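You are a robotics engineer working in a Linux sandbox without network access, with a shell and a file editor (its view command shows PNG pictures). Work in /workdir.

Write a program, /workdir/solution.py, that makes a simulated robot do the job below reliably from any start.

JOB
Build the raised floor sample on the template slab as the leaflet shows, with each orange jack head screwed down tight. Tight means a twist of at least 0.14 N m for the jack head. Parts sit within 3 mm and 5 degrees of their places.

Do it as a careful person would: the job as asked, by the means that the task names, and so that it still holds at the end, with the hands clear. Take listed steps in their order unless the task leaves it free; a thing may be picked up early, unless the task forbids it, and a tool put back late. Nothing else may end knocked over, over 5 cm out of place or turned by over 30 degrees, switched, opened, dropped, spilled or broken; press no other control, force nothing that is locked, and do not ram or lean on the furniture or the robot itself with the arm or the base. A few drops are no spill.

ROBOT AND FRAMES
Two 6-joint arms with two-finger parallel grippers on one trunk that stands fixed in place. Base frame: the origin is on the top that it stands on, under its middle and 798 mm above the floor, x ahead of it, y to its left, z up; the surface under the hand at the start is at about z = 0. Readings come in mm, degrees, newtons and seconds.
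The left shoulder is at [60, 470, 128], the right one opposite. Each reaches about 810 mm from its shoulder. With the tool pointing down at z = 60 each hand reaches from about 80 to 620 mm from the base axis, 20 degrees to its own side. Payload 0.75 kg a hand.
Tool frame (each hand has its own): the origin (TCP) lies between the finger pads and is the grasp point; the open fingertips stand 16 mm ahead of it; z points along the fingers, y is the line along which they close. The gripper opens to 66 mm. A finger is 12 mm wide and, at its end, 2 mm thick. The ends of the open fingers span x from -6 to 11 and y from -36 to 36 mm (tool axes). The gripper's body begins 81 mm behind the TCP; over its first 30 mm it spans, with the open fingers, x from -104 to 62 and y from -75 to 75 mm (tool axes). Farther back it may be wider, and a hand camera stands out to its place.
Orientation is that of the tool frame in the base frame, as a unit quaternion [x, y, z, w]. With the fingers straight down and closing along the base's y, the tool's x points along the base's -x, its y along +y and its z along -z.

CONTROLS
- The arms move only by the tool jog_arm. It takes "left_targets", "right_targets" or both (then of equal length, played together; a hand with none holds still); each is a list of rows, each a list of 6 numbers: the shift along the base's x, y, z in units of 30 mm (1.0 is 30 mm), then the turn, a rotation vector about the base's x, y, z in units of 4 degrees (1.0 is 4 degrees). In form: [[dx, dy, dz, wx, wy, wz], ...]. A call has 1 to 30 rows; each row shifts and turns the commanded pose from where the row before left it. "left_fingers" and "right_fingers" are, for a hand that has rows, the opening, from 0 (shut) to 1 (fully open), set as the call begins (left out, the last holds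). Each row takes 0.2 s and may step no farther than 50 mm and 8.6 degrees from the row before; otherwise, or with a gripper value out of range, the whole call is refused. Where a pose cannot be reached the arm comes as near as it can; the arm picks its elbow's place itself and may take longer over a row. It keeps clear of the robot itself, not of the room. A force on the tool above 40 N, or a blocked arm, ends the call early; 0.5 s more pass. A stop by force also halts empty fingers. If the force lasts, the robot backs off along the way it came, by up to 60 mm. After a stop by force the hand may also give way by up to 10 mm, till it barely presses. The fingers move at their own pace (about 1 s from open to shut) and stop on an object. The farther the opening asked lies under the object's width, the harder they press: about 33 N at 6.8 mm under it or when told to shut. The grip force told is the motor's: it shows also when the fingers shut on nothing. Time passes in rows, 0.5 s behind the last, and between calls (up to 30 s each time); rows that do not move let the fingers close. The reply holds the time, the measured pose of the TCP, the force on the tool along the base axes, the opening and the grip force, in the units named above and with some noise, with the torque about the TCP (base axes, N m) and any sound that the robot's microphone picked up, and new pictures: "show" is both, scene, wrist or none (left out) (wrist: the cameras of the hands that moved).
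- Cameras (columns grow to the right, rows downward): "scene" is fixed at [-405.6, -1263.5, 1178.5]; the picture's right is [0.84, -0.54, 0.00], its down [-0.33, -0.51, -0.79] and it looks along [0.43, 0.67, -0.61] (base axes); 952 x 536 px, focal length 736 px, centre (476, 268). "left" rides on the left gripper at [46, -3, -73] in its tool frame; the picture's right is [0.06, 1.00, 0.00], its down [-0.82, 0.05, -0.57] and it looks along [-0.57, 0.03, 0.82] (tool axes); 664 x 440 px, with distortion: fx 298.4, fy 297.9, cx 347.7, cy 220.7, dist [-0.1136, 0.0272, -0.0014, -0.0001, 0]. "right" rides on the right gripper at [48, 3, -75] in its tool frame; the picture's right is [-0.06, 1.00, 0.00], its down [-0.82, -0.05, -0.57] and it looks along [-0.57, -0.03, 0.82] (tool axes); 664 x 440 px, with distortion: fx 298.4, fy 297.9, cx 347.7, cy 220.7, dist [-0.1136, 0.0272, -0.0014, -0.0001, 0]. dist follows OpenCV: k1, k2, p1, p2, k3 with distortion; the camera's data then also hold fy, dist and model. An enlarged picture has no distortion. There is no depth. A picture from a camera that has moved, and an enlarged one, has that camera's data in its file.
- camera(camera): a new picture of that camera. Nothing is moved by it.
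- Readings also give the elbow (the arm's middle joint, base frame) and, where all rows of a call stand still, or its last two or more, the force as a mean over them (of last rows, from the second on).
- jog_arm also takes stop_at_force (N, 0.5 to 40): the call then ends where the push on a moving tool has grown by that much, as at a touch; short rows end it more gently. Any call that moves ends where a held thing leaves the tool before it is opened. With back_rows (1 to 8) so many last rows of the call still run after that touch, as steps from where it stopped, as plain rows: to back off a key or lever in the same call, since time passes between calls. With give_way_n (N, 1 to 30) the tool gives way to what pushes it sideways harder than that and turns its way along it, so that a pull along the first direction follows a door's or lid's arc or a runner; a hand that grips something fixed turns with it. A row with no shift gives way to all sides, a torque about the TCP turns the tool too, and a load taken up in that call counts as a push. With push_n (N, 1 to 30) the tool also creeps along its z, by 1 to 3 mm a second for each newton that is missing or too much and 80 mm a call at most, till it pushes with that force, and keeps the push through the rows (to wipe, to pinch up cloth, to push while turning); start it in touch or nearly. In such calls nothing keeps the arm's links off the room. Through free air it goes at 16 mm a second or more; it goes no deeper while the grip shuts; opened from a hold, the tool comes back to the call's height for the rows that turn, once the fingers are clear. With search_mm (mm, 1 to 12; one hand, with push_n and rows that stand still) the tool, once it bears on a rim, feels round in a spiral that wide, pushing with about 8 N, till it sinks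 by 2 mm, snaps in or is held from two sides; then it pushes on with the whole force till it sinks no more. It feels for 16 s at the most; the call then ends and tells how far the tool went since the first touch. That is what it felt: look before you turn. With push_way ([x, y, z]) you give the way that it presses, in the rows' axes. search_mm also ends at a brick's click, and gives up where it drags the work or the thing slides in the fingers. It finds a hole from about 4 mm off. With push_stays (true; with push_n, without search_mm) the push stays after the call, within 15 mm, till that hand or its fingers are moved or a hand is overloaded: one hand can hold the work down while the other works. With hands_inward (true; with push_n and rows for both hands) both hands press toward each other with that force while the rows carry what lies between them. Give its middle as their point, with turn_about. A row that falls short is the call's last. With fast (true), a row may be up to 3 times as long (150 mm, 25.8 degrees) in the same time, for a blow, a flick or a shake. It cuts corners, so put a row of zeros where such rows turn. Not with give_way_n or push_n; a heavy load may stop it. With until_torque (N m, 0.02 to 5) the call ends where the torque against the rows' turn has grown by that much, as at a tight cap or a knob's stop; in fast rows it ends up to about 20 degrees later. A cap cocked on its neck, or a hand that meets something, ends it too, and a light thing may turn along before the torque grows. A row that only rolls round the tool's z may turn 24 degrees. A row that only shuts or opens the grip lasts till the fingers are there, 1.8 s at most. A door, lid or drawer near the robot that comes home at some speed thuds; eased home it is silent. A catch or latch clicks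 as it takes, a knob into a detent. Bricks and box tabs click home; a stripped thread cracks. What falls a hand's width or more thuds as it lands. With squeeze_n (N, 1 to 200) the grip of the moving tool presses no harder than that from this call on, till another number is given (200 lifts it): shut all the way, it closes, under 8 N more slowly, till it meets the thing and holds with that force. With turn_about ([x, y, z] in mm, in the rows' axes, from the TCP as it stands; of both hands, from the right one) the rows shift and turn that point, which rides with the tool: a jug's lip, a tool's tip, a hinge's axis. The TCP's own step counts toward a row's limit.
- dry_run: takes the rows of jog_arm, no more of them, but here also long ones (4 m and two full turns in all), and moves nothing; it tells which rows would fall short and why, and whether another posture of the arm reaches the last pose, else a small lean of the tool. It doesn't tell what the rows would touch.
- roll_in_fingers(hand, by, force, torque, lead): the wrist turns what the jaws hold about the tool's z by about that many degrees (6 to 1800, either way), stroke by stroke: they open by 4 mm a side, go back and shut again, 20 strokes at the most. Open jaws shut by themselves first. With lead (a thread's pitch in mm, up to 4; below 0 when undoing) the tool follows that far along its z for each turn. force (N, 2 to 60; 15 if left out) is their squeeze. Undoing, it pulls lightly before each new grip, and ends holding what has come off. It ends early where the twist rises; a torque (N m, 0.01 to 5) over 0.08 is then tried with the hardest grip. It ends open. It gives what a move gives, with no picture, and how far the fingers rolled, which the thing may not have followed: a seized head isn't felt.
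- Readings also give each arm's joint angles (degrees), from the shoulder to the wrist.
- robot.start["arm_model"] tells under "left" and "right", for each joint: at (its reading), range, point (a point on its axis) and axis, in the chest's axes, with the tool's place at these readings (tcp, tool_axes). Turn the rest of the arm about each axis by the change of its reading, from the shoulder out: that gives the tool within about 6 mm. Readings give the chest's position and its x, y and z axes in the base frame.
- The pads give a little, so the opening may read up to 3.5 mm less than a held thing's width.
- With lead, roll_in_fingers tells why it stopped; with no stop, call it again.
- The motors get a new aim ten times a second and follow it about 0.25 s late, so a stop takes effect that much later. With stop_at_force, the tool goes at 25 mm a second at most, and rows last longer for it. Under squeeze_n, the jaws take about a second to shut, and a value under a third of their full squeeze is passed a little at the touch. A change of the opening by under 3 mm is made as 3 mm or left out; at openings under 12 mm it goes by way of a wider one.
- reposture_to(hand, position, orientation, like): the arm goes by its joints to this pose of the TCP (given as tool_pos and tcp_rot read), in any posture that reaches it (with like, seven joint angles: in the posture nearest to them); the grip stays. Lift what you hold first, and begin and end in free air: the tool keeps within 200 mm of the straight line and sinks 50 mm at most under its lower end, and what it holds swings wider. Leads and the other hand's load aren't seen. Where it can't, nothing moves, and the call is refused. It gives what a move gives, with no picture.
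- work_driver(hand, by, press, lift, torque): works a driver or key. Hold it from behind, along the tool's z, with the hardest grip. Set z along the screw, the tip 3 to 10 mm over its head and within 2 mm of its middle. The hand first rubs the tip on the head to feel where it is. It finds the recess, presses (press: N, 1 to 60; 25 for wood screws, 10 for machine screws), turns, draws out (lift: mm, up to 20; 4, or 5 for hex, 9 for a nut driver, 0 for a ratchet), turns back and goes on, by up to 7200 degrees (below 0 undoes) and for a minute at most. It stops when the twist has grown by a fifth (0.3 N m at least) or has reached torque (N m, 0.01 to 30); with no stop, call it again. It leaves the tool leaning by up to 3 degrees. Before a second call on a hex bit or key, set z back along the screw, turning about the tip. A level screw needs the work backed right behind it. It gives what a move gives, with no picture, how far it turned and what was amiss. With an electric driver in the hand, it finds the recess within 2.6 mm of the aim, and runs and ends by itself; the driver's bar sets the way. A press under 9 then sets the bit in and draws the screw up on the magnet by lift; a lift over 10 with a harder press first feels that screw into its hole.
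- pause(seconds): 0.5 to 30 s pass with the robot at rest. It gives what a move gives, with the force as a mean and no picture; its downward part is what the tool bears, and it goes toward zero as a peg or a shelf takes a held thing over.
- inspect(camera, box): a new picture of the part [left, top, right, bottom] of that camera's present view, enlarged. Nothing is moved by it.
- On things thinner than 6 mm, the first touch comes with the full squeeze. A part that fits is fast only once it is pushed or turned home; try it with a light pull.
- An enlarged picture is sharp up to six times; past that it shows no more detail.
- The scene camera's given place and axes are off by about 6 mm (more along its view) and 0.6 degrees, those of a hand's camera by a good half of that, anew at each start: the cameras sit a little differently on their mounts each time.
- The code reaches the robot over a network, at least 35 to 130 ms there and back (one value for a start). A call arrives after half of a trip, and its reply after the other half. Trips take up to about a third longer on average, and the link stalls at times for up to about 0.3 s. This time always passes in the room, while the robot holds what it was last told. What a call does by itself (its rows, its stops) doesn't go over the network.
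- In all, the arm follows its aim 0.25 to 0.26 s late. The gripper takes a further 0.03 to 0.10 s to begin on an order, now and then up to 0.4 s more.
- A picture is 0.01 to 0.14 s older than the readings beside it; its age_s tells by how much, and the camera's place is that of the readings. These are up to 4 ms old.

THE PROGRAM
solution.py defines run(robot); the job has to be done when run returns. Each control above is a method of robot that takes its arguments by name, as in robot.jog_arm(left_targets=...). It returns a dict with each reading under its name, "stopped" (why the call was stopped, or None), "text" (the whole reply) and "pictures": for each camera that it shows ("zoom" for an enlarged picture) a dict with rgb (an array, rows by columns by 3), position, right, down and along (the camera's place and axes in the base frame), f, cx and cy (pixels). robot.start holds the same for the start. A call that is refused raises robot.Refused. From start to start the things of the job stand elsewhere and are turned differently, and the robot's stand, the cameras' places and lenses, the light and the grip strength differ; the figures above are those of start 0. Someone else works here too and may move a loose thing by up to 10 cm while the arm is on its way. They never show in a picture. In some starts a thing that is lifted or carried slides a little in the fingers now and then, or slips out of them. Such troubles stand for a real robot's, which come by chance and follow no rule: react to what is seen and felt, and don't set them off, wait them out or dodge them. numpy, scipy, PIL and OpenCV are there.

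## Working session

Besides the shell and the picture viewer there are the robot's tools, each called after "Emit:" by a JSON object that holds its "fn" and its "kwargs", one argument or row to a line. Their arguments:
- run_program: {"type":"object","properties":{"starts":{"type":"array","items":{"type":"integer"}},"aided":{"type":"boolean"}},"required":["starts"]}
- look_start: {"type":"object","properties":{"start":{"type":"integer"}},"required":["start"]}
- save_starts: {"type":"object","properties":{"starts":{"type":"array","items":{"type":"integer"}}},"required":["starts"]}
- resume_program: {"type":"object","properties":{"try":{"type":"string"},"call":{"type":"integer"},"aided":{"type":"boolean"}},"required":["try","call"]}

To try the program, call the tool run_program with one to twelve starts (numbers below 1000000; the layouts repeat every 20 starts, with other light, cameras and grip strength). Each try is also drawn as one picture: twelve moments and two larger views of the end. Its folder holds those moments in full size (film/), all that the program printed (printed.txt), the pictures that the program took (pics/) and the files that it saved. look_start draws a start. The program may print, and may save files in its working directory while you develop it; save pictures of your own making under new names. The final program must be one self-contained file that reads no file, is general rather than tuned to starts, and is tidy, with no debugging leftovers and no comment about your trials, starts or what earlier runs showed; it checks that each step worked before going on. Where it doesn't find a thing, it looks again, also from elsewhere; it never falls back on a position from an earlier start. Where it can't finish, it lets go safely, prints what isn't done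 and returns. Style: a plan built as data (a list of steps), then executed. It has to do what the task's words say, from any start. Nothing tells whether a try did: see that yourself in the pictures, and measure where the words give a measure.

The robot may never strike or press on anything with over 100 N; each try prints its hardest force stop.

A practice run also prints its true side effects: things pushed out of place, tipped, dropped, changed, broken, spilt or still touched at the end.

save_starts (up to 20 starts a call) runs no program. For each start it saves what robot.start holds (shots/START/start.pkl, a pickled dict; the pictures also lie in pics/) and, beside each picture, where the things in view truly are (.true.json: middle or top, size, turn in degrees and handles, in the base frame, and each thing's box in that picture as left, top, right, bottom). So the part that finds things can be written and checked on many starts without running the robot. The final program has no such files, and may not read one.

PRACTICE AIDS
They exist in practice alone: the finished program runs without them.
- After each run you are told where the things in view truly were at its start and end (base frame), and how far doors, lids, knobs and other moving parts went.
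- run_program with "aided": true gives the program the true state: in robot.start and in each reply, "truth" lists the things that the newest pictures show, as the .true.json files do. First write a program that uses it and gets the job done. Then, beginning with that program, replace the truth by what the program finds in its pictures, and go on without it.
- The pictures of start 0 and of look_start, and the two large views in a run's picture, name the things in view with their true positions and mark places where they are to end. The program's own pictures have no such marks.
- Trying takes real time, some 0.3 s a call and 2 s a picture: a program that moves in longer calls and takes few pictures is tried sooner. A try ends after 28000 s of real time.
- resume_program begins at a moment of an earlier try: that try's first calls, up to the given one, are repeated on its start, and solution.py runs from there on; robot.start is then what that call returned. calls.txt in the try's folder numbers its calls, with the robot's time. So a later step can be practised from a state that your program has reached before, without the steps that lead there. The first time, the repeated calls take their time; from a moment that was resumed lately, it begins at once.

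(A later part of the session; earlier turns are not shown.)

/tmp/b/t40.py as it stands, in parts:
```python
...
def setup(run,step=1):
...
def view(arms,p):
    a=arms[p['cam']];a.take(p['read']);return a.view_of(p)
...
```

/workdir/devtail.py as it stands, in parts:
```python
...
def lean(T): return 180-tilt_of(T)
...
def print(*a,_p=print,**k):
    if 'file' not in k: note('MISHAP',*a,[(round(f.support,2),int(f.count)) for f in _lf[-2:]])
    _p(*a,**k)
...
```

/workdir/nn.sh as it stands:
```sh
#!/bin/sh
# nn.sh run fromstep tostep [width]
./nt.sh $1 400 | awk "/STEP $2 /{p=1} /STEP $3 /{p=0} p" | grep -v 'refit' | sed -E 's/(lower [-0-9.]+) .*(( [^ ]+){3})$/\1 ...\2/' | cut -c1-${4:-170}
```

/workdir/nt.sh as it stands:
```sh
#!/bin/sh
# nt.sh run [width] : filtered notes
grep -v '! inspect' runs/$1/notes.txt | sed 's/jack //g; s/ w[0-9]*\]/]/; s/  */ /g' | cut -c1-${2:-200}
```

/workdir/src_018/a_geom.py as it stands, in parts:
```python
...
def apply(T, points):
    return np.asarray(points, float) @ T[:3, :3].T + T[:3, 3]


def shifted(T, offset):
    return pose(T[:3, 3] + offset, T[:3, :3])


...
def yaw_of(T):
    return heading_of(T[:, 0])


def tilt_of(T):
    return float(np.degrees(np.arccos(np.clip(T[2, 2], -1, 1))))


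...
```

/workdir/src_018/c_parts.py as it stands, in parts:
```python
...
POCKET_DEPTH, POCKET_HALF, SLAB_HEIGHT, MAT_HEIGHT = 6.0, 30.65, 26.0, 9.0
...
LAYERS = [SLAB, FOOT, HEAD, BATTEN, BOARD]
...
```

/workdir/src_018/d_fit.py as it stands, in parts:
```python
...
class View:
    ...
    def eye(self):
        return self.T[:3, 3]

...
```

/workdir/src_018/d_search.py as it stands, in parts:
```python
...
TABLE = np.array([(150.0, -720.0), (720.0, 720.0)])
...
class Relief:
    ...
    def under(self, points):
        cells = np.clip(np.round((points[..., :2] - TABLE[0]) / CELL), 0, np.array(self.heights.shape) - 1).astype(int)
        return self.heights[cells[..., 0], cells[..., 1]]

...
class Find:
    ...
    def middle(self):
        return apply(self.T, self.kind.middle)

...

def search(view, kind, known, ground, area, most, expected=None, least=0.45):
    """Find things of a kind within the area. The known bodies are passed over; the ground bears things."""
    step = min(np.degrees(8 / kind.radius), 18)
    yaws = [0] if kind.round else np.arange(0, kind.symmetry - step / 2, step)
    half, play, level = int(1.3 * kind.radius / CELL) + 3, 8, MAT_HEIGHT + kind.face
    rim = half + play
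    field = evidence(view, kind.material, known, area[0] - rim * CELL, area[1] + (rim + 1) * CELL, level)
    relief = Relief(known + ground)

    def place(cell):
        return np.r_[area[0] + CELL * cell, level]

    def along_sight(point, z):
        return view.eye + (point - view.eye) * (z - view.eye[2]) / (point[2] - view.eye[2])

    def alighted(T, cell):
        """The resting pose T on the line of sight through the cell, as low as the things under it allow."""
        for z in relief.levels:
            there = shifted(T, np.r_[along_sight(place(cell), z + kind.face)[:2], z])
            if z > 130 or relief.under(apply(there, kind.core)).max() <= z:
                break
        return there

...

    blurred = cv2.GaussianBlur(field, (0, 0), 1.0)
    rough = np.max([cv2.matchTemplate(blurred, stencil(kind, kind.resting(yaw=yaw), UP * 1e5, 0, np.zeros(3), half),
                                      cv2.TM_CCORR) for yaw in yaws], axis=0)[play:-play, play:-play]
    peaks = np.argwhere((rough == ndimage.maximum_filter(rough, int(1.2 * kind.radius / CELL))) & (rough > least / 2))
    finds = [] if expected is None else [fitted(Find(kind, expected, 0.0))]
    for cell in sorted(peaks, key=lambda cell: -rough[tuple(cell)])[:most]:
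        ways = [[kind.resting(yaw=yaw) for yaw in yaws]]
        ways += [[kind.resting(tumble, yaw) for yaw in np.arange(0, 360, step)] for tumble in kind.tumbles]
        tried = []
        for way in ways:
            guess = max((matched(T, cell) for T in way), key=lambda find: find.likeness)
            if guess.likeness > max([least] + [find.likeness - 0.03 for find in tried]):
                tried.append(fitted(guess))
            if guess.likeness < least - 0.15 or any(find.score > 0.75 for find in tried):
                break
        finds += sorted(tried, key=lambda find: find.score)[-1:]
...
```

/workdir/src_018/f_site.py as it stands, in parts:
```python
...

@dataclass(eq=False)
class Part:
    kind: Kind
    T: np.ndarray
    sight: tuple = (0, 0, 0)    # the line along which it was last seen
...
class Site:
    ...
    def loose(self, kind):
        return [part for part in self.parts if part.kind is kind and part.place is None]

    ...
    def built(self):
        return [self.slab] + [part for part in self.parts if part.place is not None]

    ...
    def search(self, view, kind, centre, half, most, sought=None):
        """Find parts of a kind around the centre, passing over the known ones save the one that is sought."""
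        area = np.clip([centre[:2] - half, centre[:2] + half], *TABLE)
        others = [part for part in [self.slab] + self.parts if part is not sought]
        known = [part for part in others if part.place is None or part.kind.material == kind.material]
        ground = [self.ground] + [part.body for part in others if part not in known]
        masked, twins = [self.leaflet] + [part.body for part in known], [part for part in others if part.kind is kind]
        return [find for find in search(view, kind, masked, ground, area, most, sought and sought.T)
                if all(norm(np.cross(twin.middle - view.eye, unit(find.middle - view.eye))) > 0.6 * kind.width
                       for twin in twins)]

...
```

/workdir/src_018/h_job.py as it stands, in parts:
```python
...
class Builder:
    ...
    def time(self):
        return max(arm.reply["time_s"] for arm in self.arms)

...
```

```bash
cd /workdir && for s in 79 75 76 63 73 97; do echo == $s; grep -v '^$' runs/018_start$s/printed.txt | head -30 | cut -c1-160; done; ./nn.sh 018_start79 5 12 170 | head -120
```

```text
== 79
the jack head isn't down tight
the jack head isn't down tight
the jack head isn't down tight
== 75
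the floorboard has shifted in the fingers
the right arm stopped: stopped in row 5 (right hand): the held thing left the tool; the commanded pose is now the measured one
the right arm stopped: stopped in row 5 (right hand): the held thing left the tool; the commanded pose is now the measured one
the floorboard doesn't go into its seat
== 76
the left arm stopped: stopped in row 8 (left hand): the held thing left the tool; the commanded pose is now the measured one
the right arm stopped: stopped in row 4 (right hand): the held thing left the tool; the commanded pose is now the measured one
the right arm stopped: stopped in row 7 (right hand): the held thing left the tool; the commanded pose is now the measured one
the floorboard has shifted in the fingers
== 63
the right arm stopped: stopped in row 4 (right hand): the held thing left the tool; the commanded pose is now the measured one
the left arm stopped: stopped in row 6 (left hand): the held thing left the tool; the commanded pose is now the measured one
== 73
the right arm stopped: stopped in row 13 (right hand): the held thing left the tool; the commanded pose is now the measured one
a floorboard isn't where it was
the floorboard doesn't go into its seat
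the left arm stopped: out of reach
the left arm stopped: out of reach
the left arm stopped: out of reach
the left arm stopped: out of reach
the left arm stopped: out of reach
the left arm stopped: out of reach
the left arm stopped: out of reach
the left arm stopped: out of reach
the left arm stopped: out of reach
Not done: set floorboard at (0, 28.5); set floorboard at (0, -28.5); check floorboard at (0, 28.5)
== 97
no hand can take the floorboard
the floorboard doesn't stay in one place
the floorboard doesn't stay in one place
the floorboard doesn't stay in one place
the floorboard doesn't stay in one place
 zip(way, way[1:])] + [np.zeros(6)] * rest, **options)
           ~~~~~~~~^^^^^^^^^^^^^^^^^^^^^^^^^^^^^^^^^^^^^^^^^^^^^^^^^^^^^^^^^^^^^^^^^^^^^^^^^^^^^^^^^^^^
  File "solution.py", line 1682, in g
    r=f(*a,**k)
  File "solution.py", line 758, in jog
    self.take(self.robot.jog_arm(**{self.name + "_targets": (some / ROW_UNITS).tolist()}, **options))
              ~~~~~~~~~~~~~~~~~~^^^^^^^^^^^^^^^^^^^^^^^^^^^^^^^^^^^^^^^^^^^^^^^^^^^^^^^^^^^^^^^^^^^^
  File "solution.py", line 1668, in call
    if len(LOG)>MAXCALLS or len(STOPS)>MAXSTOPS or wall.time()-T0>MAXWALL: raise Watchdog()
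                                                                           ^^^^^^^^^^^^^^^^
<run_path>.Watchdog
[173 t253] STEP 5 set head at (60, -95)
[173 t253] way 0.31 right [ 504.4 -294.6 9.5 0.6 0. ] lean 0.61 0.0 yaw 30 120 grip [ 0. 0. 27.] leeway 37.39 38.42
[175 t256] search head 0.83(0.79) [ 503. -295. 38.] t0 | 0.83(0.79) [ 503. -295. 38.] t0
[179 t260] down [ 0.1 0.5 -0.3 -0.1 -0.2 -0.1] F 1.7
[181 t264] took 51.0 32.7
[183 t268] held True [-0.9 -0.1 -0.8 0.1 1.4 -0. ] w 51.0
[183 t268] locate [(0.76, 133)] slab [348.6 -31.1 35. 0. -0.5] corr [-0. 0.1 -0.4 -0.1 -0. 0. ]
[195 t277] lower 7.93 ... -1.1,0.7,8.0,0.0:2 -1.1,0.7,8.0,0.0:4 -1.0,0.7,7.9,0.2:6
[198 t280] held True [-0. 0.1 0.1 0.1 0.2 -0. ] w 51.0
[198 t280] locate [(0.76, 131)] slab [348.3 -31.9 35. 0. -0.4] corr [ 0.1 0. -0.3 -0. 0. -0. ]
[216 t295] lower 1.12 ... 0.2,0.5,2.5,0.0:-1 1.2,0.7,1.4,0.0:1 1.2,0.6,1.1,0.0:6
[220 t298] locate [(0.75, 144)] slab [349.2 -31.5 35. 0. -0.5] corr [-0.1 0. -0.2 -0. -0.1 -0. ]
[220 t298] measured True head [ 60.6 -95.5 27.6 0.9 120.1]
[220 t298] STEP 6 screw head at (60, -95)
[220 t298] winding right [ 409. -127.1 89.6 180. 14.5] 300
[220 t298] reaching right [ 409. -127.1 89.6 180. -90. ]
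[222 t301] locate [(0.77, 234)] slab [349. -31.6 35. 0. -0.5] corr [ 0. -0.1 -0.3 0.1 0. 0. ]
[222 t301] measured True head [ 60.4 -95.3 27.5 0.3 120.1]
[227 t308] down [-0.7 1.1 0.5 0.1 0. 0.2] F 1.2
[235 t327] stroke 299.83 False w 50.0 z86.9 -146:0.08,17,86.6 -143:0.03,17,86.5 -140:0.01,17,86.4 150:0.05,13,82.8
[244 t343] down [-0.5 -0.1 -0.6 0.2 -0.1 -0.2] F 0.8
[252 t362] stroke 299.84 False w 49.4 z82.4 -146:0.01,15,82.1 -143:0.06,16,82.0 -139:0.02,16,82.0 151:0.09,14,78.4
[262 t378] down [ 0.2 -1.3 -1.4 -0.2 -0.1 -0.3] F -0.5
[270 t397] stroke 299.97 False w 48.8 z78.8 -145:0.03,15,78.1 -142:0.07,16,78.1 -139:0.05,16,78.0 152:0.00,10,74.0
[278 t412] down [-0.9 0.1 -0.3 -0.1 0.2 -0.1] F 0.7
[285 t426] ! jog_arm stopped in row 5 (right hand): the torque grew by the amount asked; the commanded pose is now the measured one {'stopped in row 5 (right hand)': 'the
[291 t431] stroke 182.18 True w 50.0 z76.9 -146:0.07,19,76.6 -143:0.06,17,76.5 -140:0.01,20,76.4 27:-0.15,5,74.3 27:0.27,15,74.1 30:0.24,14,74.1 33:0.26,14,74.0 33:0.65,1
[295 t437] locate [(0.77, 239)] slab [348.6 -31.8 35. 0. -0.5] corr [ 0.1 -0.1 -0.3 0.1 0.1 0. ]
[295 t437] measured True head [ 60. -96.1 16.3 0.5 120.1]
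[295 t437] STEP 7 set head at (-60, -95)
[295 t437] way 0.23 right [ 298. -457.9 10.2 0.8 -0. ] lean 0.82 0.0 yaw -60 60 grip [ 0. 0. 27.] leeway 23.66 52.53
[297 t442] search head 0.83(0.78) [ 299. -457. 39.] t0 | 0.82(0.78) [ 299. -457. 39.] t0 | 0.50(0.36) [ 300. -457. 40.] t52
[301 t446] down [-0.1 -0.8 0.8 -0.1 0.1 -0.1] F 1.2
[303 t449] took 51.0 31.8
[305 t454] held True [ 1.2 -0.4 -1.7 -0.7 -0. 0. ] w 51.0
[305 t454] locate [(0.78, 155)] slab [348.3 -31.5 35. 0. -0.5] corr [-0.2 0. -0.5 -0. -0.1 0. ]
[319 t464] lower 0.55 ... -0.0,0.3,3.9,-0.0:0 -0.3,0.3,2.1,-0.0:1 0.0,0.1,0.6,-0.0:8
[323 t469] locate [(0.76, 149)] slab [348.6 -31.7 35. 0. -0.5] corr [-0.1 -0.1 -1.1 0.2 -0.2 -0. ]
[323 t469] measured True head [-60.6 -95.8 27.7 1. 60. ]
[323 t469] STEP 8 screw head at (-60, -95)
[323 t469] winding right [ 287. -126.5 89.7 180. 26.5] 300
[323 t469] reaching right [ 287. -126.5 89.7 180. -120. ]
[325 t470] locate [(0.76, 155)] slab [348.4 -31.5 35. 0. -0.4] corr [-0.1 -0. -0.7 0. -0.1 -0. ]
[325 t470] measured True head [-60.5 -95.6 27.9 0.8 60. ]
[330 t478] down [ 0. 0.2 -0.6 0.3 -0.2 0.4] F 1.1
[338 t497] stroke 300.37 False w 49.8 z87.1 -146:0.03,18,86.8 -144:0.05,19,86.8 -140:0.09,17,86.8 152:0.05,12,83.4
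[346 t512] down [-0.4 0.2 0.8 0.1 -0.1 -0.1] F 1.8
[354 t532] stroke 299.9 False w 49.9 z84.1 -146:0.08,16,83.8 -143:0.00,15,83.7 -140:0.04,17,83.6 152:0.05,11,80.0
[362 t546] down [-0.3 0.5 0.1 -0.2 0.1 -0.1] F 2.3
[370 t566] stroke 300.23 False w 49.0 z79.0 -146:0.03,16,78.7 -143:0.07,15,78.7 -140:0.10,15,78.7 152:0.06,12,75.2
[378 t581] down [ 0.1 -0.1 0.4 -0.1 -0.1 -0.2] F 1.6
[385 t595] ! jog_arm stopped in row 6 (right hand): the torque grew by the amount asked; the commanded pose is now the measured one {'stopped in row 6 (right hand)': 'the
[388 t598] stroke 181.15 True w 50.0 z77.7 -146:0.02,18,77.3 -143:0.05,20,77.2 -139:0.05,16,76.8 33:0.02,5,74.7 33:0.38,11,74.6
[392 t603] locate [(0.78, 154)] slab [348.1 -31.6 35. 0. -0.5] corr [-0.1 0.1 -0.5 -0.1 -0.1 0. ]
[392 t603] measured True head [-60.3 -96.4 16.9 1.1 60. ]
[392 t603] STEP 9 set head at (60, 95)
[392 t603] way 0.37 left [510.6 281.7 10.2 0.5 -0. ] lean 0.55 0.0 yaw 0 -120 grip [ 0. 0. 27.] leeway 36.56 25.16
[395 t609] search head 0.84(0.79) [510. 281. 38.] t0 | 0.84(0.79) [509. 281. 38.] t0
[399 t613] down [-0.4 0.5 0. -0.1 0.2 -0. ] F 2.4
[401 t616] took 51.5 33.3
[403 t620] held True [ 0. -0.1 -1. -0.1 0.3 0. ] w 51.4
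[403 t620] locate [(0.72, 138)] slab [348.2 -30.5 35. 0. -0.7] corr [ 0. 0.7 0.8 -0.4 0. -0. ]
[416 t630] lower 0.61 ... 0.4,0.7,1.0,0.2:0 0.5,0.6,0.7,0.2:4 0.6,0.4,0.6,0.2:8
[420 t634] locate [(0.72, 157)] slab [348. -31. 35. 0. -0.7] corr [-0.2 0.5 1. -0.5 -0.2 0. ]
[420 t634] measured True head [ 59.8 96.3 29. 0.1 -119.6]
[420 t634] STEP 10 screw head at (60, 95)
[420 t634] winding left [409. 64.5 91. 180. -79.3] 300
[420 t634] reaching left [409. 64.5 91. 180. 90. ]
[422 t636] locate [(0.71, 210)] slab [348.4 -30.9 35. 0. -0.5] corr [ 0. 0.5 0.2 -0.5 0. -0. ]
[422 t636] measured True head [ 59.8 95.8 28.2 0.2 -119.6]
[429 t646] down [ 0.3 -0.2 2.2 -0.3 -0.2 0.3] F -0.5
[437 t666] stroke 300.09 False w 51.2 z90.4 149:0.03,12,90.1 146:0.08,13,90.1 143:0.00,13,90.1 -147:0.05,11,86.7
[445 t680] down [-0.3 0.1 0.7 -0.1 0. -0. ] F 0.6
[453 t699] stroke 300.04 False w 50.0 z83.1 149:0.06,5,82.9 146:0.05,5,82.9 143:0.04,4,82.8 -148:0.00,1,79.8
[461 t714] down [-0.2 0.9 -1.1 -0.2 -0.1 -0.1] F 1.0
[469 t733] stroke 299.99 False w 49.4 z79.6 149:0.03,12,79.3 146:0.05,15,79.2 143:0.02,15,79.2 -148:0.03,11,75.8
[478 t748] down [-0.1 0. 0.7 -0.3 -0.2 -0.1] F 0.4
[485 t762] ! jog_arm stopped in row 5 (left hand): the torque grew by the amount asked; the commanded pose is now the measured one {'stopped in row 5 (left hand)': 'the t
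[490 t766] stroke 180.04 True w 51.2 z78.4 149:0.06,13,78.1 146:0.04,13,78.0 143:0.05,13,78.0 -24:-0.07,2,76.8 -24:0.22,12,76.5 -27:0.27,12,76.5 -28:0.65,11,76.4
[494 t770] locate [(0.71, 208)] slab [348.3 -30.4 35. 0. -0.3] corr [ 0.1 0.4 0.2 -0.4 0.1 -0. ]
[494 t770] measured True head [ 60. 96.1 16.5 0.4 -119.6]
[494 t770] STEP 11 set head at (-60, 95)
[494 t770] way 0.07 left [520.3 371. 10.1 0.5 -0. ] lean 0.54 0.0 yaw -30 -60 grip [ 0. 0. 27.] leeway 40.18 42.82
[496 t773] search head 0.76(0.77) [465. 338. 39.] t0
[496 t773] way 0.22 left [465.1 338.5 12.3 0.3 -0. ] lean 0.33 0.0 yaw -60 -60 grip [ 0. 0. 27.] leeway 46.59 42.82
[498 t775] search head 0.79(0.77) [447. 325. 39.] t0
[498 t775] way 0.16 left [447.2 324.9 12.4 0.5 -0. ] lean 0.47 0.0 yaw -60 -60 grip [ 0. 0. 27.] leeway 45.12 42.82
[500 t776] search head 0.85(0.79) [447. 324. 38.] t0 | 0.85(0.79) [447. 324. 38.] t0
[504 t780] down [-0.7 0.5 0.5 0.2 0.1 0.2] F 1.5
[506 t783] took 51.0 32.7
[508 t787] held True [-0.1 -0.2 -1.1 -0.5 0.3 0. ] w 51.0
[508 t787] locate [(0.75, 138)] slab [348.5 -30.2 35. 0. -0.3] corr [ 0.1 0.6 0.7 -0.4 0. -0. ]
[522 t797] lower 0.7 ... -0.0,0.0,3.7,0.0:2 0.1,-0.5,1.6,0.0:2 0.2,-0.2,0.7,-0.1:8
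[526 t801] locate [(0.74, 151)] slab [348.3 -30.3 35. 0. -0.2] corr [ 0.2 0.5 0.9 -0.5 0.2 -0. ]
[526 t801] measured True head [-59.6 95.2 28.4 0.1 -60.2]
```

```bash
cd /workdir && ./nn.sh 018_start79 12 13 330 | grep -v 'locate\|reaching\|winding' | head -70
```

```text
[526 t801] STEP 12 screw head at (-60, 95)
[528 t802] measured True head [-59.3 94.8 28.1 0.3 -60.2]
[533 t810] down [-0. 0.2 1.1 -0. 0.1 -0.1] F 1.5
[541 t829] stroke 300.52 False w 49.4 z86.2 149:0.08,18,85.9 146:0.07,18,85.9 143:0.07,18,85.8 -149:0.04,12,82.3
[549 t844] down [ 0.2 -0.3 0.4 -0.4 -0.2 -0.2] F 1.8
[557 t863] stroke 299.78 False w 49.7 z83.9 149:0.04,18,83.7 146:0.08,19,83.7 143:0.04,19,83.7 -148:0.05,12,79.4
[565 t878] down [-0.1 -0. 0.2 -0.2 -0.1 -0.1] F 1.4
[573 t897] stroke 299.81 False w 50.0 z80.0 149:0.08,16,79.6 146:0.08,15,79.6 143:0.07,17,79.5 -148:0.04,10,76.4
[582 t913] down [ 0.1 0.8 -1.6 -0.2 0.3 -0.3] F 0.2
[589 t927] ! jog_arm stopped in row 6 (left hand): the torque grew by the amount asked; the commanded pose is now the measured one {'stopped in row 6 (left hand)': 'the torque grew by the amount asked; the commanded pose is now the measured one'}
[592 t930] stroke 181.25 True w 49.6 z76.2 149:0.05,18,76.0 146:0.03,17,76.0 142:0.07,18,75.9 -29:0.04,2,74.1 -29:0.43,12,73.8
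[596 t935] measured True head [-60.1 95.7 17.2 0.5 -60.2]
[596 t935] MISHAP the head isn't down tight [(0.78, 65), (0.77, 66)]
[599 t938] measured True head [-59.6 96.4 17.8 0.3 -60.2]
[605 t948] down [ 0.3 0.3 -0.1 -0.1 -0.1 0.1] F 1.5
[609 t953] stroke 0.32 True w 51.0 z76.3 151:0.48,20,76.0
[613 t961] measured True head [-59.6 96.6 18. 0.3 -60.2]
[613 t961] MISHAP the head isn't down tight [(0.76, 78), (0.76, 76)]
[616 t966] measured True head [-60.5 95.6 17.8 0.4 -60.2]
[622 t974] down [ 0.4 0.8 -0.2 -0.1 -0.1 0.3] F 2.2
[626 t979] stroke 0.41 True w 51.1 z77.4 151:0.36,18,77.2
[630 t985] measured True head [-60.4 95.4 17.7 0.2 -60.2]
[630 t985] MISHAP the head isn't down tight [(0.74, 66), (0.73, 67)]
[633 t989] measured True head [-60.9 94.3 16.9 0.6 -60.2]
[638 t996] down [ 0.2 0.5 -0.4 -0.1 -0.1 0.2] F 0.6
[642 t1000] stroke 0.32 True w 51.0 z75.4 151:0.39,16,75.2
[646 t1006] measured True head [-60.5 94.3 16.2 0.6 -60.2]
```

```bash
cd /workdir && for r in runs/018_*; do echo -n "$r: "; grep 'measured True jack head' $r/notes.txt | sed -E 's/.*\[ *[-0-9.]+ +[-0-9.]+ +([-0-9.]+) .*/\1/' | tr '\n' ' '; echo; done; ./nn.sh 018_start75 15 99 200 | grep -v 'locate' | head -90
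```

```text
runs/018_start60: 27.2 26.9 15.7 27.8 27.8 16.5 28. 27.3 15.7 28.1 28. 17. 
runs/018_start63: 27. 27.5 16.2 27.7 27.5 16.6 28.5 27.7 16. 28.2 27.5 16.5 
runs/018_start67: 27.6 26.7 15.1 27.8 27.6 15.9 28. 27.5 15.7 28.1 27.9 16.6 
runs/018_start71: 27.5 27.2 15.9 27.5 27.7 15.9 28.6 28.2 16.3 28. 27.8 16.6 
runs/018_start73: 27.4 27.3 15.4 27.9 27.8 16.1 27.7 27.6 16.1 28.2 28. 16.2 
runs/018_start75: 28. 27.8 16.6 27.7 27.8 16.7 28.7 28. 15.6 28.7 28. 16.8 
runs/018_start76: 27.6 27.6 15.8 27.7 27.4 16. 28.6 27.3 15.6 27.7 27.3 16. 
runs/018_start79: 27.6 27.5 16.3 27.7 27.9 16.9 29. 28.2 16.5 28.4 28.1 17.2 17.8 18. 17.8 17.7 16.9 16.2 
runs/018_start86: 27.6 27.1 15.7 27.8 27.9 16.1 28.3 27.3 15.5 27.8 27.7 16.2 
runs/018_start92: 27.4 27.1 15.6 27.8 27.9 16.5 28.1 27.5 15.6 28.4 28.6 16.7 
runs/018_start97: 28. 27.7 16. 27.9 27.6 16.5 28. 28.2 16.8 28.7 28.5 16.8 
runs/018_start98: 27.5 27.5 16. 27.9 27.8 16.5 28.8 28.3 16.2 28.2 28.2 16.5 
[651 t981] STEP 15 set floorboard at (0, 28.5)
[651 t981] way 4.99 left [534.6 73. 8.4 0.2 89. ] lean 19.13 19.0 yaw -91 -1 grip [-15.1 0. 23.6] leeway 19.11 28.97
[653 t984] search floorboard 0.73(0.80) [534. 73. 16.] t0 | 0.73(0.80) [534. 73. 16.] t0
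[657 t988] down [-0.8 -0.7 0.7 -0.3 0. -0.2] F 1.6
[660 t991] held True [ 0.8 0.1 0.1 0.5 0.3 -0. ] w 54.3
[660 t991] took 54.3 33.1
[662 t995] held False [-0. 0. 0. 0. -0. 0.] w 54.3
[662 t995] MISHAP the floorboard has shifted in the fingers [(0.4, 48), (0.46, 53)]
[662 t995] set_down
[662 t995] setting_down 3.63 (array([290.4, 186.5, 9. , 0. , -0.8]), 18.85519304753555)
[673 t1007] lower 9.65 ... 0.2,-0.0,11.7,-0.1:2 -0.2,-0.1,10.1,-0.1:2 -0.1,-0.1,9.6,-0.1:10
[676 t1010] way 2.98 left [290.3 186.4 12.6 0.1 -0.9] lean 12.6 12.67 yaw -1 -1 grip [ 1.3 0. 23.6] leeway 30.79 21.03
[678 t1011] search floorboard 0.73(0.85) [292. 190. 17.] t0 | 0.73(0.85) [291. 190. 17.] t0
[682 t1015] down [ 0.8 0.1 0.1 -0. 0.1 0. ] F 0.9
[685 t1018] held True [-0.1 -0. -0.9 0.1 -0.7 0.1] w 54.3
[685 t1018] took 54.3 33.7
[687 t1022] held True [ 0. -0.1 0.3 -0.4 0.2 -0. ] w 54.3
[709 t1039] lower 0.38 ... 0.1,0.1,1.9,-0.2:-0 0.2,0.0,0.7,-0.2:2 0.3,-0.3,0.4,-0.1:5
[714 t1044] measured True floorboard [ 0.8 27.2 78.8 0.2 -0. ]
[714 t1044] STEP 16 set floorboard at (0, -28.5)
[714 t1044] way 2.16 right [ 523.9 -128.6 8.1 0.4 88.2] lean 6.72 6.33 yaw 88 -1 grip [-12.3 0. 23.4] leeway 20.14 39.38
[717 t1051] search floorboard 0.73(0.85) [ 523. -129. 16.] t0 | 0.73(0.85) [ 523. -129. 16.] t0
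[721 t1054] down [ 0.3 0.2 0.7 0. -0.1 0. ] F -0.7
[723 t1058] ! jog_arm stopped in row 5 (right hand): the held thing left the tool; the commanded pose is now the measured one {'stopped in row 5 (right hand)': 'the held thing left the tool; the comma
[723 t1058] MISHAP the right arm stopped: stopped in row 5 (right hand): the held thing left the tool; the commanded pose is now the measured one [(0.85, 123), (0.85, 123)]
[725 t1061] refind
[727 t1063] search floorboard 0.85(0.86) [ 521. -131. 16.] t0 | 0.85(0.86) [ 521. -131. 16.] t0
[727 t1063] way 2.52 right [ 521.4 -131.1 8.9 0.4 87.9] lean 6.49 6.33 yaw -92 -1 grip [ 5.3 0. 22.5] leeway 19.73 26.5
[729 t1069] search floorboard 0.80(0.86) [ 521. -131. 16.] t0 | 0.80(0.86) [ 521. -131. 16.] t0
[735 t1074] down [ 0.4 1.1 2.7 0.2 -0.3 0.3] F -0.1
[737 t1077] ! jog_arm stopped in row 5 (right hand): the held thing left the tool; the commanded pose is now the measured one {'stopped in row 5 (right hand)': 'the held thing left the tool; the comma
[737 t1077] MISHAP the right arm stopped: stopped in row 5 (right hand): the held thing left the tool; the commanded pose is now the measured one [(0.86, 134), (0.86, 134)]
[739 t1080] refind
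[741 t1084] search floorboard 0.86(0.86) [ 523. -131. 17.] t0 | 0.86(0.86) [ 523. -131. 17.] t0
[741 t1084] way 6.89 right [ 522.9 -131.5 10. 0.3 88.3] lean 25.39 25.33 yaw 88 -1 grip [-1.5 0. 23.6] leeway 26.17 46.42
[743 t1088] search floorboard 0.65(0.84) [ 522. -131. 16.] t0 | 0.65(0.84) [ 522. -131. 16.] t0
[747 t1092] down [-0.5 -0.3 0.1 -0.1 -0.2 -0.1] F 1.5
[750 t1095] held True [-0.5 -0.2 0.7 0.3 -0.4 -0.2] w 54.3
[750 t1095] took 54.3 31.9
[752 t1100] held True [-0.4 0.1 0.1 -0.6 0. 0.1] w 54.3
[770 t1115] lower 11.3 ... 0.6,-0.4,11.5,-0.3:3 0.6,-0.2,11.4,-0.3:4 0.8,-0.0,11.3,-0.3:6
[773 t1118] held True [ 0. -0. -0. -0.4 -0. -0. ] w 54.3
[786 t1129] lower 14.8 ... -0.6,0.8,15.0,0.1:3 -0.9,0.1,14.9,0.1:0 -0.9,-0.1,14.8,0.1:5
[789 t1132] held True [-0.1 0. 0. 0.6 0.1 0.1] w 54.3
[804 t1144] lower 11.69 ... 1.8,-1.0,12.1,-0.4:2 1.9,-0.7,12.0,-0.3:5 2.4,0.2,11.7,-0.4:9
[807 t1148] held True [-0.1 -0. 0. -0.3 0.7 0. ] w 54.3
[821 t1160] lower 10.97 ... -0.1,0.2,12.9,0.2:1 0.1,-0.5,11.3,0.0:4 0.3,-0.2,11.0,-0.0:5
[822 t1161] MISHAP the floorboard doesn't go into its seat [(0.74, 141)]
[822 t1161] set_down
[822 t1161] setting_down 4.86 (array([ 464.6, -235.9, 9. , 0. , 44.2]), 25.72170398333148)
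[834 t1173] lower 6.27 ... 0.6,0.2,9.3,-0.1:1 0.4,-0.5,7.1,0.2:0 0.6,-1.0,6.3,0.1:11
[837 t1176] way 0.94 right [ 465.3 -236.9 9.3 0.2 44.3] lean 0.24 0.0 yaw 44 -1 grip [ 4. 0. 23.] leeway 37.9 32.17
[839 t1178] search floorboard 0.79(0.87) [ 465. -237. 17.] t0 | 0.79(0.87) [ 465. -237. 17.] t0
[843 t1182] down [ 0. -0.8 -0.3 -0.1 0.1 0. ] F 1.1
[846 t1185] held True [ 0.4 -0.1 -0.2 -0.1 -0.4 -0.1] w 54.3
[846 t1185] took 54.3 32.6
[848 t1189] held True [-0.2 -0.1 -0.3 -0.1 -0.4 0. ] w 54.3
[862 t1200] lower 8.42 ... -0.2,-0.4,8.4,-0.2:4 -0.2,-0.4,8.4,-0.2:5 0.0,-0.5,8.4,-0.1:6
[863 t1200] held True [ 0.1 0.2 -0. 0.5 0. 0.1] w 54.0
[868 t1205] measured True floorboard [ -0.4 -28.9 79.2 0.5 -0.4]
[868 t1205] STEP 17 check floorboard at (0, 28.5)
[871 t1211] measured True floorboard [ 0.7 28.1 79. 0.6 -0.2]
[873 t1216] END
```

```bash
cd /workdir && cat > t60.py <<'E'
import re,glob,sys
for r in sorted(glob.glob('runs/01[5-9]_*'))+sorted(glob.glob('runs/02*')):
    try: L=open(r+'/notes.txt').read().split('\n')
    except: continue
    step=way=down=None;out=[];tk=0
    for l in L:
        m=re.match(r'\[(\d+) t(\d+)',l)
        if not m: continue
        t=int(m[2])
        if 'STEP' in l: step=l.split('STEP')[1].split(' at ')[0].replace('jack ','').replace(' set','').strip()
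        if ' way ' in l: way=re.sub(r' +',' ',l.split('lean')[1].split('leeway')[0]);way=way.split('yaw')[0].split()[0]+way.split('grip')[1]
        if ' down ' in l: down=re.sub(r' +',' ',l.split('down')[1]).replace('[ ','[').split()[2];tk=t
        if 'MISHAP' in l and 'left the tool' in l: out.append('DROP %s +%ds way %s dz %s'%(step,t-tk,way,down))
        if ' held ' in l:
            v=[float(x) for x in re.findall(r'-?[\d.]+',l.split('[')[2].split(']')[0])]
            if max(map(abs,v[:3]))>2.5 or max(map(abs,v[3:]))>3.5 or 'False' in l: out.append('slid %s +%ds %s %s'%(step,t-tk,v,'F' if 'False' in l else ''))
    if out: print(r[5:]);[print('    ',o) for o in out]
E
python3 t60.py
```

```text
017_start62
     slid 1 foot +8s [0.0, 0.1, -0.1, 0.5, -0.3, -5.2] 
     slid 4 foot +7s [-1.1, -0.1, -3.8, 0.2, 3.2, -0.4] 
     slid 7 head +6s [-1.8, -0.2, -4.8, -0.1, 4.3, -0.0] 
     slid 9 head +7s [-1.3, -0.0, -0.5, 0.4, 3.8, 0.1] 
017_start66
     slid 11 head +6s [-2.0, 0.1, 0.1, 0.3, 3.8, -0.0] 
017_start68
     slid 5 head +7s [-2.1, -0.2, -1.9, 0.5, 5.4, -0.1] 
     slid 7 head +6s [0.6, -0.4, -2.8, -0.3, 0.4, -0.0] Traceback (most recent call last):
  File "/workdir/t60.py", line 15, in <module>
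    v=[float(x) for x in re.findall(r'-?[\d.]+',l.split('[')[2].split(']')[0])]
                                                ~~~~~~~~~~~~^^^
IndexError: list index out of range
```

```bash
cd /workdir && sed -i "s/if ' held ' in l:/if ' held True' in l or ' held False' in l:/" t60.py && python3 t60.py; ls runs | head -60 | tr '\n' ' '
```

```text
017_start62
     slid 1 foot +8s [0.0, 0.1, -0.1, 0.5, -0.3, -5.2] 
     slid 4 foot +7s [-1.1, -0.1, -3.8, 0.2, 3.2, -0.4] 
     slid 7 head +6s [-1.8, -0.2, -4.8, -0.1, 4.3, -0.0] 
     slid 9 head +7s [-1.3, -0.0, -0.5, 0.4, 3.8, 0.1] 
017_start66
     slid 11 head +6s [-2.0, 0.1, 0.1, 0.3, 3.8, -0.0] 
017_start68
     slid 5 head +7s [-2.1, -0.2, -1.9, 0.5, 5.4, -0.1] 
     slid 7 head +6s [0.6, -0.4, -2.8, -0.3, 0.4, -0.0] 
017_start70
     slid 3 foot +7s [-0.7, 0.6, -13.5, 1.4, 0.7, 0.4] 
     slid 11 head +7s [-6.3, -0.1, 5.5, -0.2, 7.1, 0.0] 
     DROP 15 floorboard +5s way 19.35 [-15.1 0. 23.6]  dz 0.1
     slid 16 floorboard +31s [0.7, 0.3, 0.8, 0.8, -5.9, -0.0] 
017_start74
     slid 1 foot +8s [-0.6, 0.0, 0.9, 0.2, 0.1, 3.7] 
     slid 5 head +7s [-1.5, 0.0, -5.2, 0.1, 3.6, -0.1] 
     slid 15 floorboard +7s [-0.1, 0.0, -2.7, 0.8, 3.6, 0.0] 
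     DROP 16 floorboard +3s way 12.87 [ 1.3 0. 23.6]  dz -0.3
017_start77
     slid 1 foot +10s [3.0, -0.2, -1.2, -0.3, -1.7, -0.9] 
018_start60
     slid 2 foot +7s [-0.8, -0.1, -4.2, 0.0, 3.6, 0.1] 
     slid 5 head +9s [-5.8, -0.3, -16.2, 0.5, 17.2, -0.2] 
     slid 15 floorboard +8s [1.3, 0.1, -3.0, 0.8, 3.3, 0.2] 
018_start63
     slid 4 foot +6s [0.2, -0.2, -1.2, -0.1, -0.3, -5.5] 
     DROP 13 batten +4s way 9.12 [ 1.3 0. 21.3]  dz -0.1
     DROP 14 batten +4s way 15.41 [-14.1 0. 21.4]  dz 1.2
018_start73
     DROP 15 floorboard +7s way 25.34 [-31.5 0. 23.6]  dz 0.4
     slid 15 floorboard +20s [2.7, -0.2, 0.5, -1.2, -12.5, 0.2] 
     slid 15 floorboard +36s [2.0, -0.1, 0.2, -0.8, -12.8, 0.4] 
     slid 15 floorboard +45s [1.0, 0.2, 0.7, 0.3, -6.4, -0.2] 
018_start75
     slid 1 foot +6s [0.5, 0.2, -1.4, 0.5, -0.4, -4.0] 
     slid 3 foot +7s [-0.4, -0.2, -23.3, -0.0, 1.5, -0.1] 
     slid 11 head +6s [-0.9, -0.5, -13.5, -0.8, 3.0, -0.0] 
     slid 14 batten +7s [-1.4, 0.2, -8.3, 0.5, 4.5, 0.2] 
     slid 15 floorboard +7s [-0.0, 0.0, 0.0, 0.0, -0.0, 0.0] F
     DROP 16 floorboard +4s way 6.72 [-12.3 0. 23.4]  dz 0.7
     DROP 16 floorboard +3s way 6.49 [ 5.3 0. 22.5]  dz 2.7
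018_start76
     DROP 2 foot +6s way 1.17 [ 0. 0. 26.]  dz -0.1
     DROP 13 batten +5s way 5.0 [-13.4 0. 21.2]  dz -0.2
     DROP 13 batten +5s way 10.23 [ 1.3 0. 21.3]  dz 0.3
     slid 15 floorboard +7s [0.0, -0.0, 0.0, -0.0, 0.0, 0.0] F
018_start79
     slid 1 foot +7s [-1.2, 0.0, -7.2, 0.1, 6.4, -0.0] 
     slid 14 batten +7s [-1.0, -0.1, -2.8, 0.1, 1.9, 0.2] 
     slid 15 floorboard +8s [-0.2, -0.0, -3.2, -0.4, 3.9, 0.1] 
018_start86
     slid 14 batten +8s [-0.0, 0.1, -6.0, 0.6, 4.4, 0.1] 
     slid 16 floorboard +8s [-0.5, 0.2, -4.0, 0.2, 3.8, 0.2] 
     slid 16 floorboard +24s [0.1, -0.0, -3.1, 0.3, 0.2, -0.1] 
018_start97
     slid 1 foot +8s [3.5, 0.1, -1.2, -0.3, -2.2, -0.4] 
     slid 1 foot +17s [-3.2, -0.1, 1.4, 0.2, 2.4, 0.1] 
002_start1 003_start0 004_start0 005_start0 006_start10 006_start11 006_start2 006_start7 007_start1 008_start1 008_start4 009_start4 010_start4 011_start4 012_start4 013_start20 013_start21 013_start22 013_start24 014_start40 014_start43 014_start47 014_start51 014_start52 014_start53 014_start55 014_start58 015_start47 016_start47 017_start61 017_start62 017_start64 017_start65 017_start66 017_start68 017_start69 017_start70 017_start72 017_start74 017_start77 017_start78 018_start60 018_start63 018_start67 018_start71 018_start73 018_start75 018_start76 018_start79 018_start86 018_start92 018_start97 018_start98 
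```

```bash
cd /workdir && ./nn.sh 018_start73 15 99 200 | head -40; cat t51.py; cat dv.py | head -40; python3 t51.py 018_start73 662,664,684,699
```

```text
[648 t1030] STEP 15 set floorboard at (0, 28.5)
[648 t1030] way 18.9 right [530.3 -21.2 8.4 0.5 90.1] lean 25.34 25.33 yaw 90 0 grip [-31.5 0. 23.6] leeway 10.71 50.06
[650 t1034] search floorboard 0.65(0.78) [529. -22. 16.] t0 | 0.65(0.78) [529. -22. 16.] t0
[654 t1038] down [-0.2 -1.1 0.4 -0. -0.3 -0.1] F -0.7
[657 t1041] held True [ 0.6 -0.2 0.4 -0.1 0.2 0. ] w 54.2
[657 t1041] took 54.2 33.3
[658 t1045] ! jog_arm stopped in row 13 (right hand): the held thing left the tool; the commanded pose is now the measured one {'stopped in row 13 (right hand)': 'the held thing left the tool; the com
[658 t1045] MISHAP the right arm stopped: stopped in row 13 (right hand): the held thing left the tool; the commanded pose is now the measured one [(0.61, 106), (0.61, 106)]
[660 t1048] refind
[662 t1050] search floorboard 
[664 t1053] search floorboard 
[664 t1053] MISHAP a floorboard isn't where it was [(0.06, 3), (0.11, 5)]
[667 t1059] search floorboard 
[669 t1062] search floorboard 
[671 t1066] search floorboard 
[673 t1068] search floorboard 
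[676 t1074] search floorboard 
[678 t1077] search floorboard 
[680 t1081] search floorboard 
[682 t1084] search floorboard 
[682 t1084] has 1 rboard [ 528. -241.] t0
[684 t1087] search floorboard 0.53(0.54) [289. -73. 134.] t2
[686 t1091] search floorboard 
[688 t1094] search floorboard 
[690 t1097] search floorboard 
[692 t1102] search floorboard 
[694 t1106] search floorboard 
[697 t1112] search floorboard 
[699 t1116] search floorboard 
[701 t1119] search floorboard 
[703 t1123] search floorboard 
[705 t1128] search floorboard 
[707 t1131] search floorboard 
[707 t1131] has 1 rboard [ 528. -241.] t0
[707 t1131] way 1.05 right [ 527.8 -241. 9.3 0.3 90. ] lean 0.28 0.0 yaw 90 0 grip [ 4. 0. 23.] leeway 28.13 43.39
[709 t1136] search floorboard 0.74(0.84) [ 528. -241. 16.] t0 | 0.74(0.84) [ 528. -241. 16.] t0
[713 t1141] down [-0.1 -0.3 0.1 0.1 -0.4 0.2] F 2.4
[716 t1144] held True [ 0.1 -0.2 -0. 0.3 -0.4 -0.1] w 54.2
[716 t1144] took 54.2 32.6
[718 t1148] held True [ 0.6 -0.2 -0.8 -0.2 -0.1 -0. ] w 54.2
import dv,sys,cv2,numpy as np
run=sys.argv[1];calls=[int(c) for c in sys.argv[2].split(',')]
L,P=dv.load('runs/'+run)
ims=[]
for c in calls:
    for p in P:
        if p['n']==c:
            im=p['rgb']
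            if len(sys.argv)>3:
                x0,y0,x1,y1=map(int,sys.argv[3].split(','));im=cv2.resize(im[y0:y1,x0:x1],None,fx=2,fy=2,interpolation=cv2.INTER_CUBIC)
            im=(255*(im/255.)**.7).astype(np.uint8);cv2.putText(im,str(c),(5,20),0,.7,(255,255,0),2);ims.append(im)
dv.mont(ims,3 if len(ims)>4 else 2,'v_a.png',1 if len(ims)<=4 else .8)
import cv2,numpy as np,pickle,glob,json
def load(run):
    L=pickle.load(open(run+'/log.pkl','rb'))
    fs=sorted(f for f in glob.glob(run+'/pics/*.png') if not f.split('/')[-1].startswith('000'))
    js=[json.load(open(f[:-4]+'.json')) for f in fs]
    out=[];last=None;used=set()
    for n,name,k,r,pics in L:
        if 'left_tool_pos' in r: last=r
        for c,p in pics.items():
            for i,(f,j) in enumerate(zip(fs,js)):
                if i not in used and f.endswith(c+'.png') and np.allclose(j['position'],p['position']) and abs(j['cx']-p['cx'])<.01 and abs(j.get('age_s',0)-p.get('age_s',0))<1e-6:
                    used.add(i);p=dict(p);p['rgb']=cv2.imread(f)[...,::-1].copy();p['n']=n;p['cam']=k.get('camera',c);p['read']=last;p['file']=f;out.append(p);break
    return L,out
def mont(ims,cols,path,scale=1):
    h=max(i.shape[0] for i in ims);w=max(i.shape[1] for i in ims)
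    ims=[np.pad(i,((0,h-i.shape[0]),(0,w-i.shape[1]),(0,0))) for i in ims]
    while len(ims)%cols: ims.append(np.zeros_like(ims[0]))
    m=np.vstack([np.hstack(ims[i:i+cols]) for i in range(0,len(ims),cols)])
    if scale!=1: m=cv2.resize(m,None,fx=scale,fy=scale,interpolation=cv2.INTER_AREA if scale<1 else cv2.INTER_CUBIC)
    cv2.imwrite(path,m[...,::-1])
def draw(view,bodies,others,spacing=5,scale=1):
    import lib
    im=np.clip(view.image,0,255).astype(np.uint8).copy()
    if scale!=1: im=cv2.resize(im,None,fx=scale,fy=scale,interpolation=cv2.INTER_CUBIC)
    e=lib.find_edges(view,bodies,others,4,spacing)
    if e is None: return im
    way,trust,_=lib.edge_terms(e,np.eye(4),np.zeros(3),1.3)
    for p,t,c in zip(e.start,trust,e.worth<.5):
        q=((p+.5)*scale-.5)*16
        cv2.circle(im,(int(q[0]),int(q[1])),20,((0,255,255) if c else (0,255,0)) if t>.4 else ((255,0,255) if c else (255,0,0)),-1,cv2.LINE_AA,4)
    return im
def tool(r,h):
    import lib
    return lib.pose(r[h+'_tool_pos'],lib.Rotation.from_quat(r[h+'_tcp_rot']).as_matrix())
def pic(f):
    p={k:np.array(v) if isinstance(v,list) else v for k,v in json.load(open(f[:-4]+'.json')).items()};p['rgb']=cv2.imread(f)[...,::-1].copy();return p
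def tune(make,par,groups,steps=(.6,.3,.15,.07),width=1.2,fixed={}):
    """groups: list of dict(views,T,others,spread,pivot); coordinate descent on the shape's sizes"""
    import lib
    def score(par,keep=False):
```

View /workdir/v_a.png

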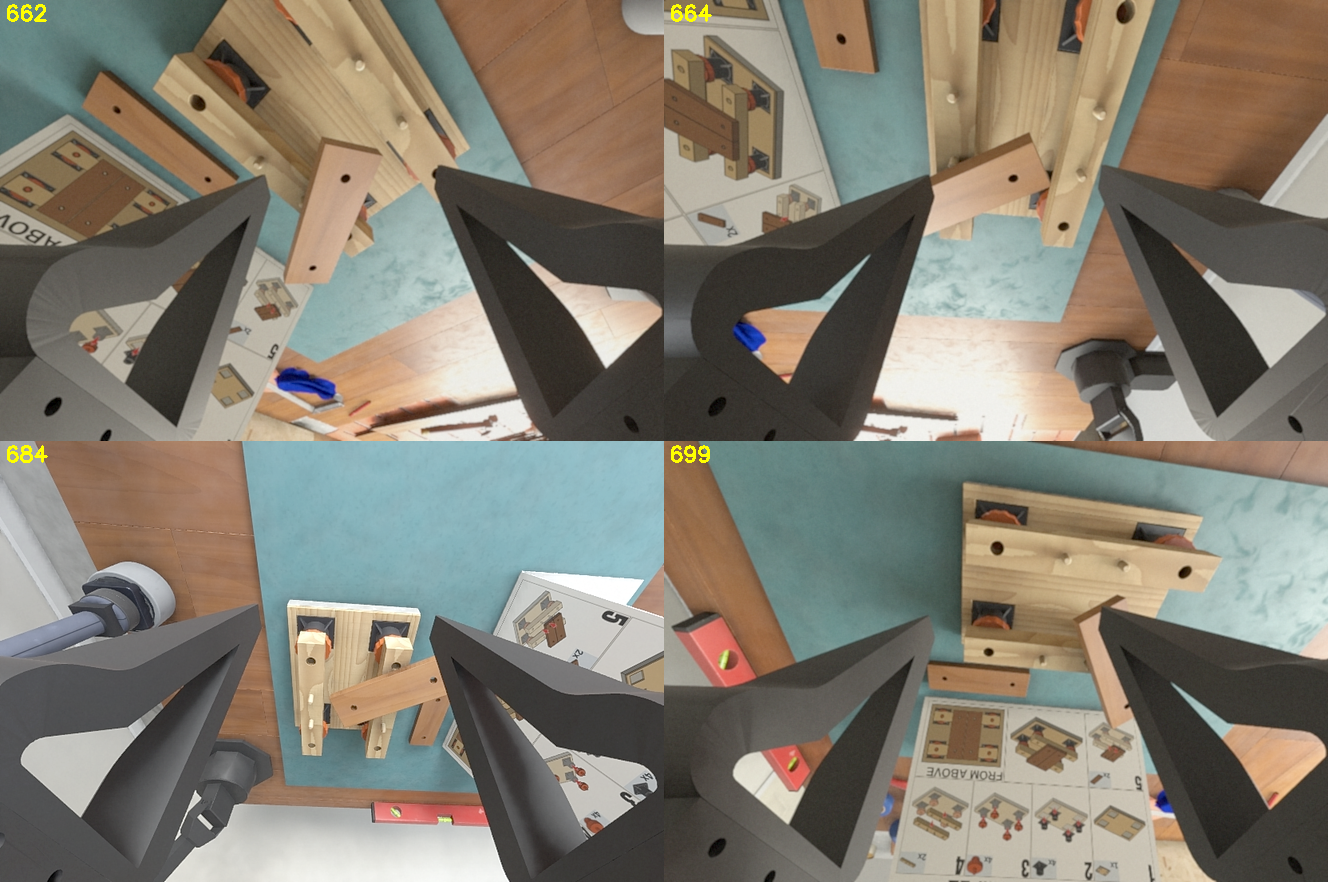

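```bash
cd /workdir && python3 - <<'E'
import re
def sub(f,a,b,n=1):
    s=open(f).read();assert s.count(a)>=1,(f,a);open(f,'w').write(s.replace(a,b) if n==0 else s.replace(a,b,n))
f='src/d_search.py'
sub(f,'''def search(view, kind, known, ground, area, most, expected=None, least=0.45):
    """Find things of a kind within the area. The known bodies are passed over; the ground bears things."""
''','''def search(view, kind, known, ground, area, most, expected=None, least=0.45, floor=MAT_HEIGHT, askew=False):
    """Find things of a kind within the area, no lower than the floor; if askew, long ones may also lean.

    The known bodies are passed over; the ground bears things.
    """
''')
sub(f,'''8, MAT_HEIGHT + kind.face
''','''8, floor + kind.face
    tumbles = kind.tumbles + ((0, 14, 0), (0, 28, 0), (0, 42, 0)) * (askew and kind.long)
''')
sub(f,'''        for z in relief.levels:
            there = shifted(T, np.r_[along_sight(place(cell), z + kind.face)[:2], z])
            if z > 130 or relief.under(apply(there, kind.core)).max() <= z:
                break
''','''        for z in np.unique(np.maximum(relief.levels, floor)):
            there = shifted(T, np.r_[along_sight(place(cell), z + apply(T, kind.middle)[2])[:2], z])
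            core = apply(there, kind.core)
            if z > 130 or (relief.under(core) <= np.maximum(z, core[:, 2] - kind.middle[2])).all():
                break
''')
sub(f,"for tumble in kind.tumbles]","for tumble in tumbles]")
f='src/f_site.py'
sub(f,'''        """Find parts of a kind around the centre, passing over the known ones save the one that is sought."""
        area = np.clip([centre[:2] - half, centre[:2] + half], *TABLE)
''','''        """Find parts of a kind around the centre, passing over the known ones save the one that is sought.

        After a failure they may lie anyhow, also on top of what is built.
        """
        area = np.clip([centre[:2] - half, centre[:2] + half], *TABLE)
        near, top = np.clip(area, *(self.slab.middle[:2] + BUILDING_AREA)), self.built()[-1].middle[2] + 20
''')
sub(f,'''        return [find for find in search(view, kind, masked, ground, area, most, sought and sought.T)
                if all(''','''        finds = search(view, kind, masked, ground, area, most, sought and sought.T, askew=bool(self.failures))
        for floor in FLOORS:
            if self.failures and floor < min(top, view.eye[2] - 70) and np.ptp(near, axis=0).min() > 20:
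                finds += search(view, kind, masked, ground, near, 2, floor=floor, askew=True)
        return [find for find in finds
                if all(''')
sub(f,'''self.built()[-1].middle[2] + 20''','''max(part.middle[2] for part in self.built()) + 30''')
sub(f,'''

@dataclass(eq=False)
class Part:''','''
FLOORS, BUILDING_AREA = (35.0, 75.0, 113.0), np.array([(-160.0, -195.0), (160.0, 195.0)])


@dataclass(eq=False)
class Part:''')
E
./build.sh; cat > t61.py <<'E'
import sys;from t40 import *
run,step,kn=sys.argv[1],int(sys.argv[2]),sys.argv[3];k=[k for k in LAYERS if k.name.endswith(kn)][0]
L,P,S,arms,site=setup('runs/'+run,step);site.failures=[np.eye(4)]
lo=site.loose(k);print([p.middle for p in lo])
if len(sys.argv)>6: site.parts.remove(lo[int(sys.argv[6])])
ims=[]
for p in P:
    if int(sys.argv[4])<=p['n']<=int(sys.argv[5]):
        v=view(arms,p);t=time.time();fs=site.search(v,k,v.eye+60*v.T[:3,2],380,4);fs.sort(key=lambda f:-f.score)
        print(p['n'],'%.1fs'%(time.time()-t),' | '.join('%.2f(%.2f) %s t%d y%d'%(f.score,f.support,f.middle.round(),tilt_of(f.T),yaw_of(f.T)) for f in fs if f.score>.45))
E
python3 t61.py 018_start73 15 board 660 707 1;python3 t61.py 018_start73 15 board 662 662 0
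```

```text
[array([530.36, -21.15,  15.74]), array([ 527.81, -240.99,   16.63])]
662 9.7s 0.72(0.74) [ 528. -241.   17.] t0 y89 | 0.70(0.77) [ 517. -234.   32.] t3 y89 | 0.46(0.41) [176. -47.  57.] t27 y-97
664 10.6s 
667 5.4s 0.76(0.73) [ 528. -242.   16.] t0 y89 | 0.68(0.64) [ 523. -250.   29.] t3 y89 | 0.47(0.48) [ 501. -282.  122.] t29 y82
669 7.7s 0.47(0.35) [ 311. -583.   39.] t14 y-176
671 3.5s 
673 9.1s 0.56(0.59) [ 527. -241.   16.] t0 y90
676 6.6s 
678 7.3s 
680 3.2s 
682 9.8s 0.64(0.72) [403. -79. 123.] t13 y28
684 9.7s 0.59(0.53) [ 518. -234.   37.] t10 y-85 | 0.52(0.57) [285. -88. 118.] t2 y90 | 0.51(0.55) [286. -86. 119.] t1 y89
686 9.8s 0.48(0.44) [248. -65. 138.] t9 y-88 | 0.48(0.39) [254. -65. 112.] t15 y-88 | 0.47(0.39) [254. -66. 109.] t14 y-89
688 7.8s 
690 3.2s 
692 7.1s 
694 3.4s 
697 10.3s 0.52(0.47) [ 338. -274.   95.] t13 y173 | 0.47(0.45) [ 385. -233.  154.] t27 y-84
699 9.3s 0.64(0.59) [ 528. -242.   15.] t0 y90 | 0.60(0.56) [ 508. -246.   39.] t3 y91 | 0.49(0.46) [ 425. -243.  138.] t42 y-31
701 8.7s 0.65(0.68) [ 529. -240.   16.] t0 y90 | 0.62(0.68) [ 509. -244.   39.] t3 y91 | 0.58(0.55) [ 424. -299.  142.] t40 y24
703 4.3s 0.65(0.80) [ 526. -243.   16.] t0 y90
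705 6.4s 
707 3.2s 
[array([530.36, -21.15,  15.74]), array([ 527.81, -240.99,   16.63])]
662 8.6s 0.46(0.41) [176. -47.  57.] t27 y-97
```

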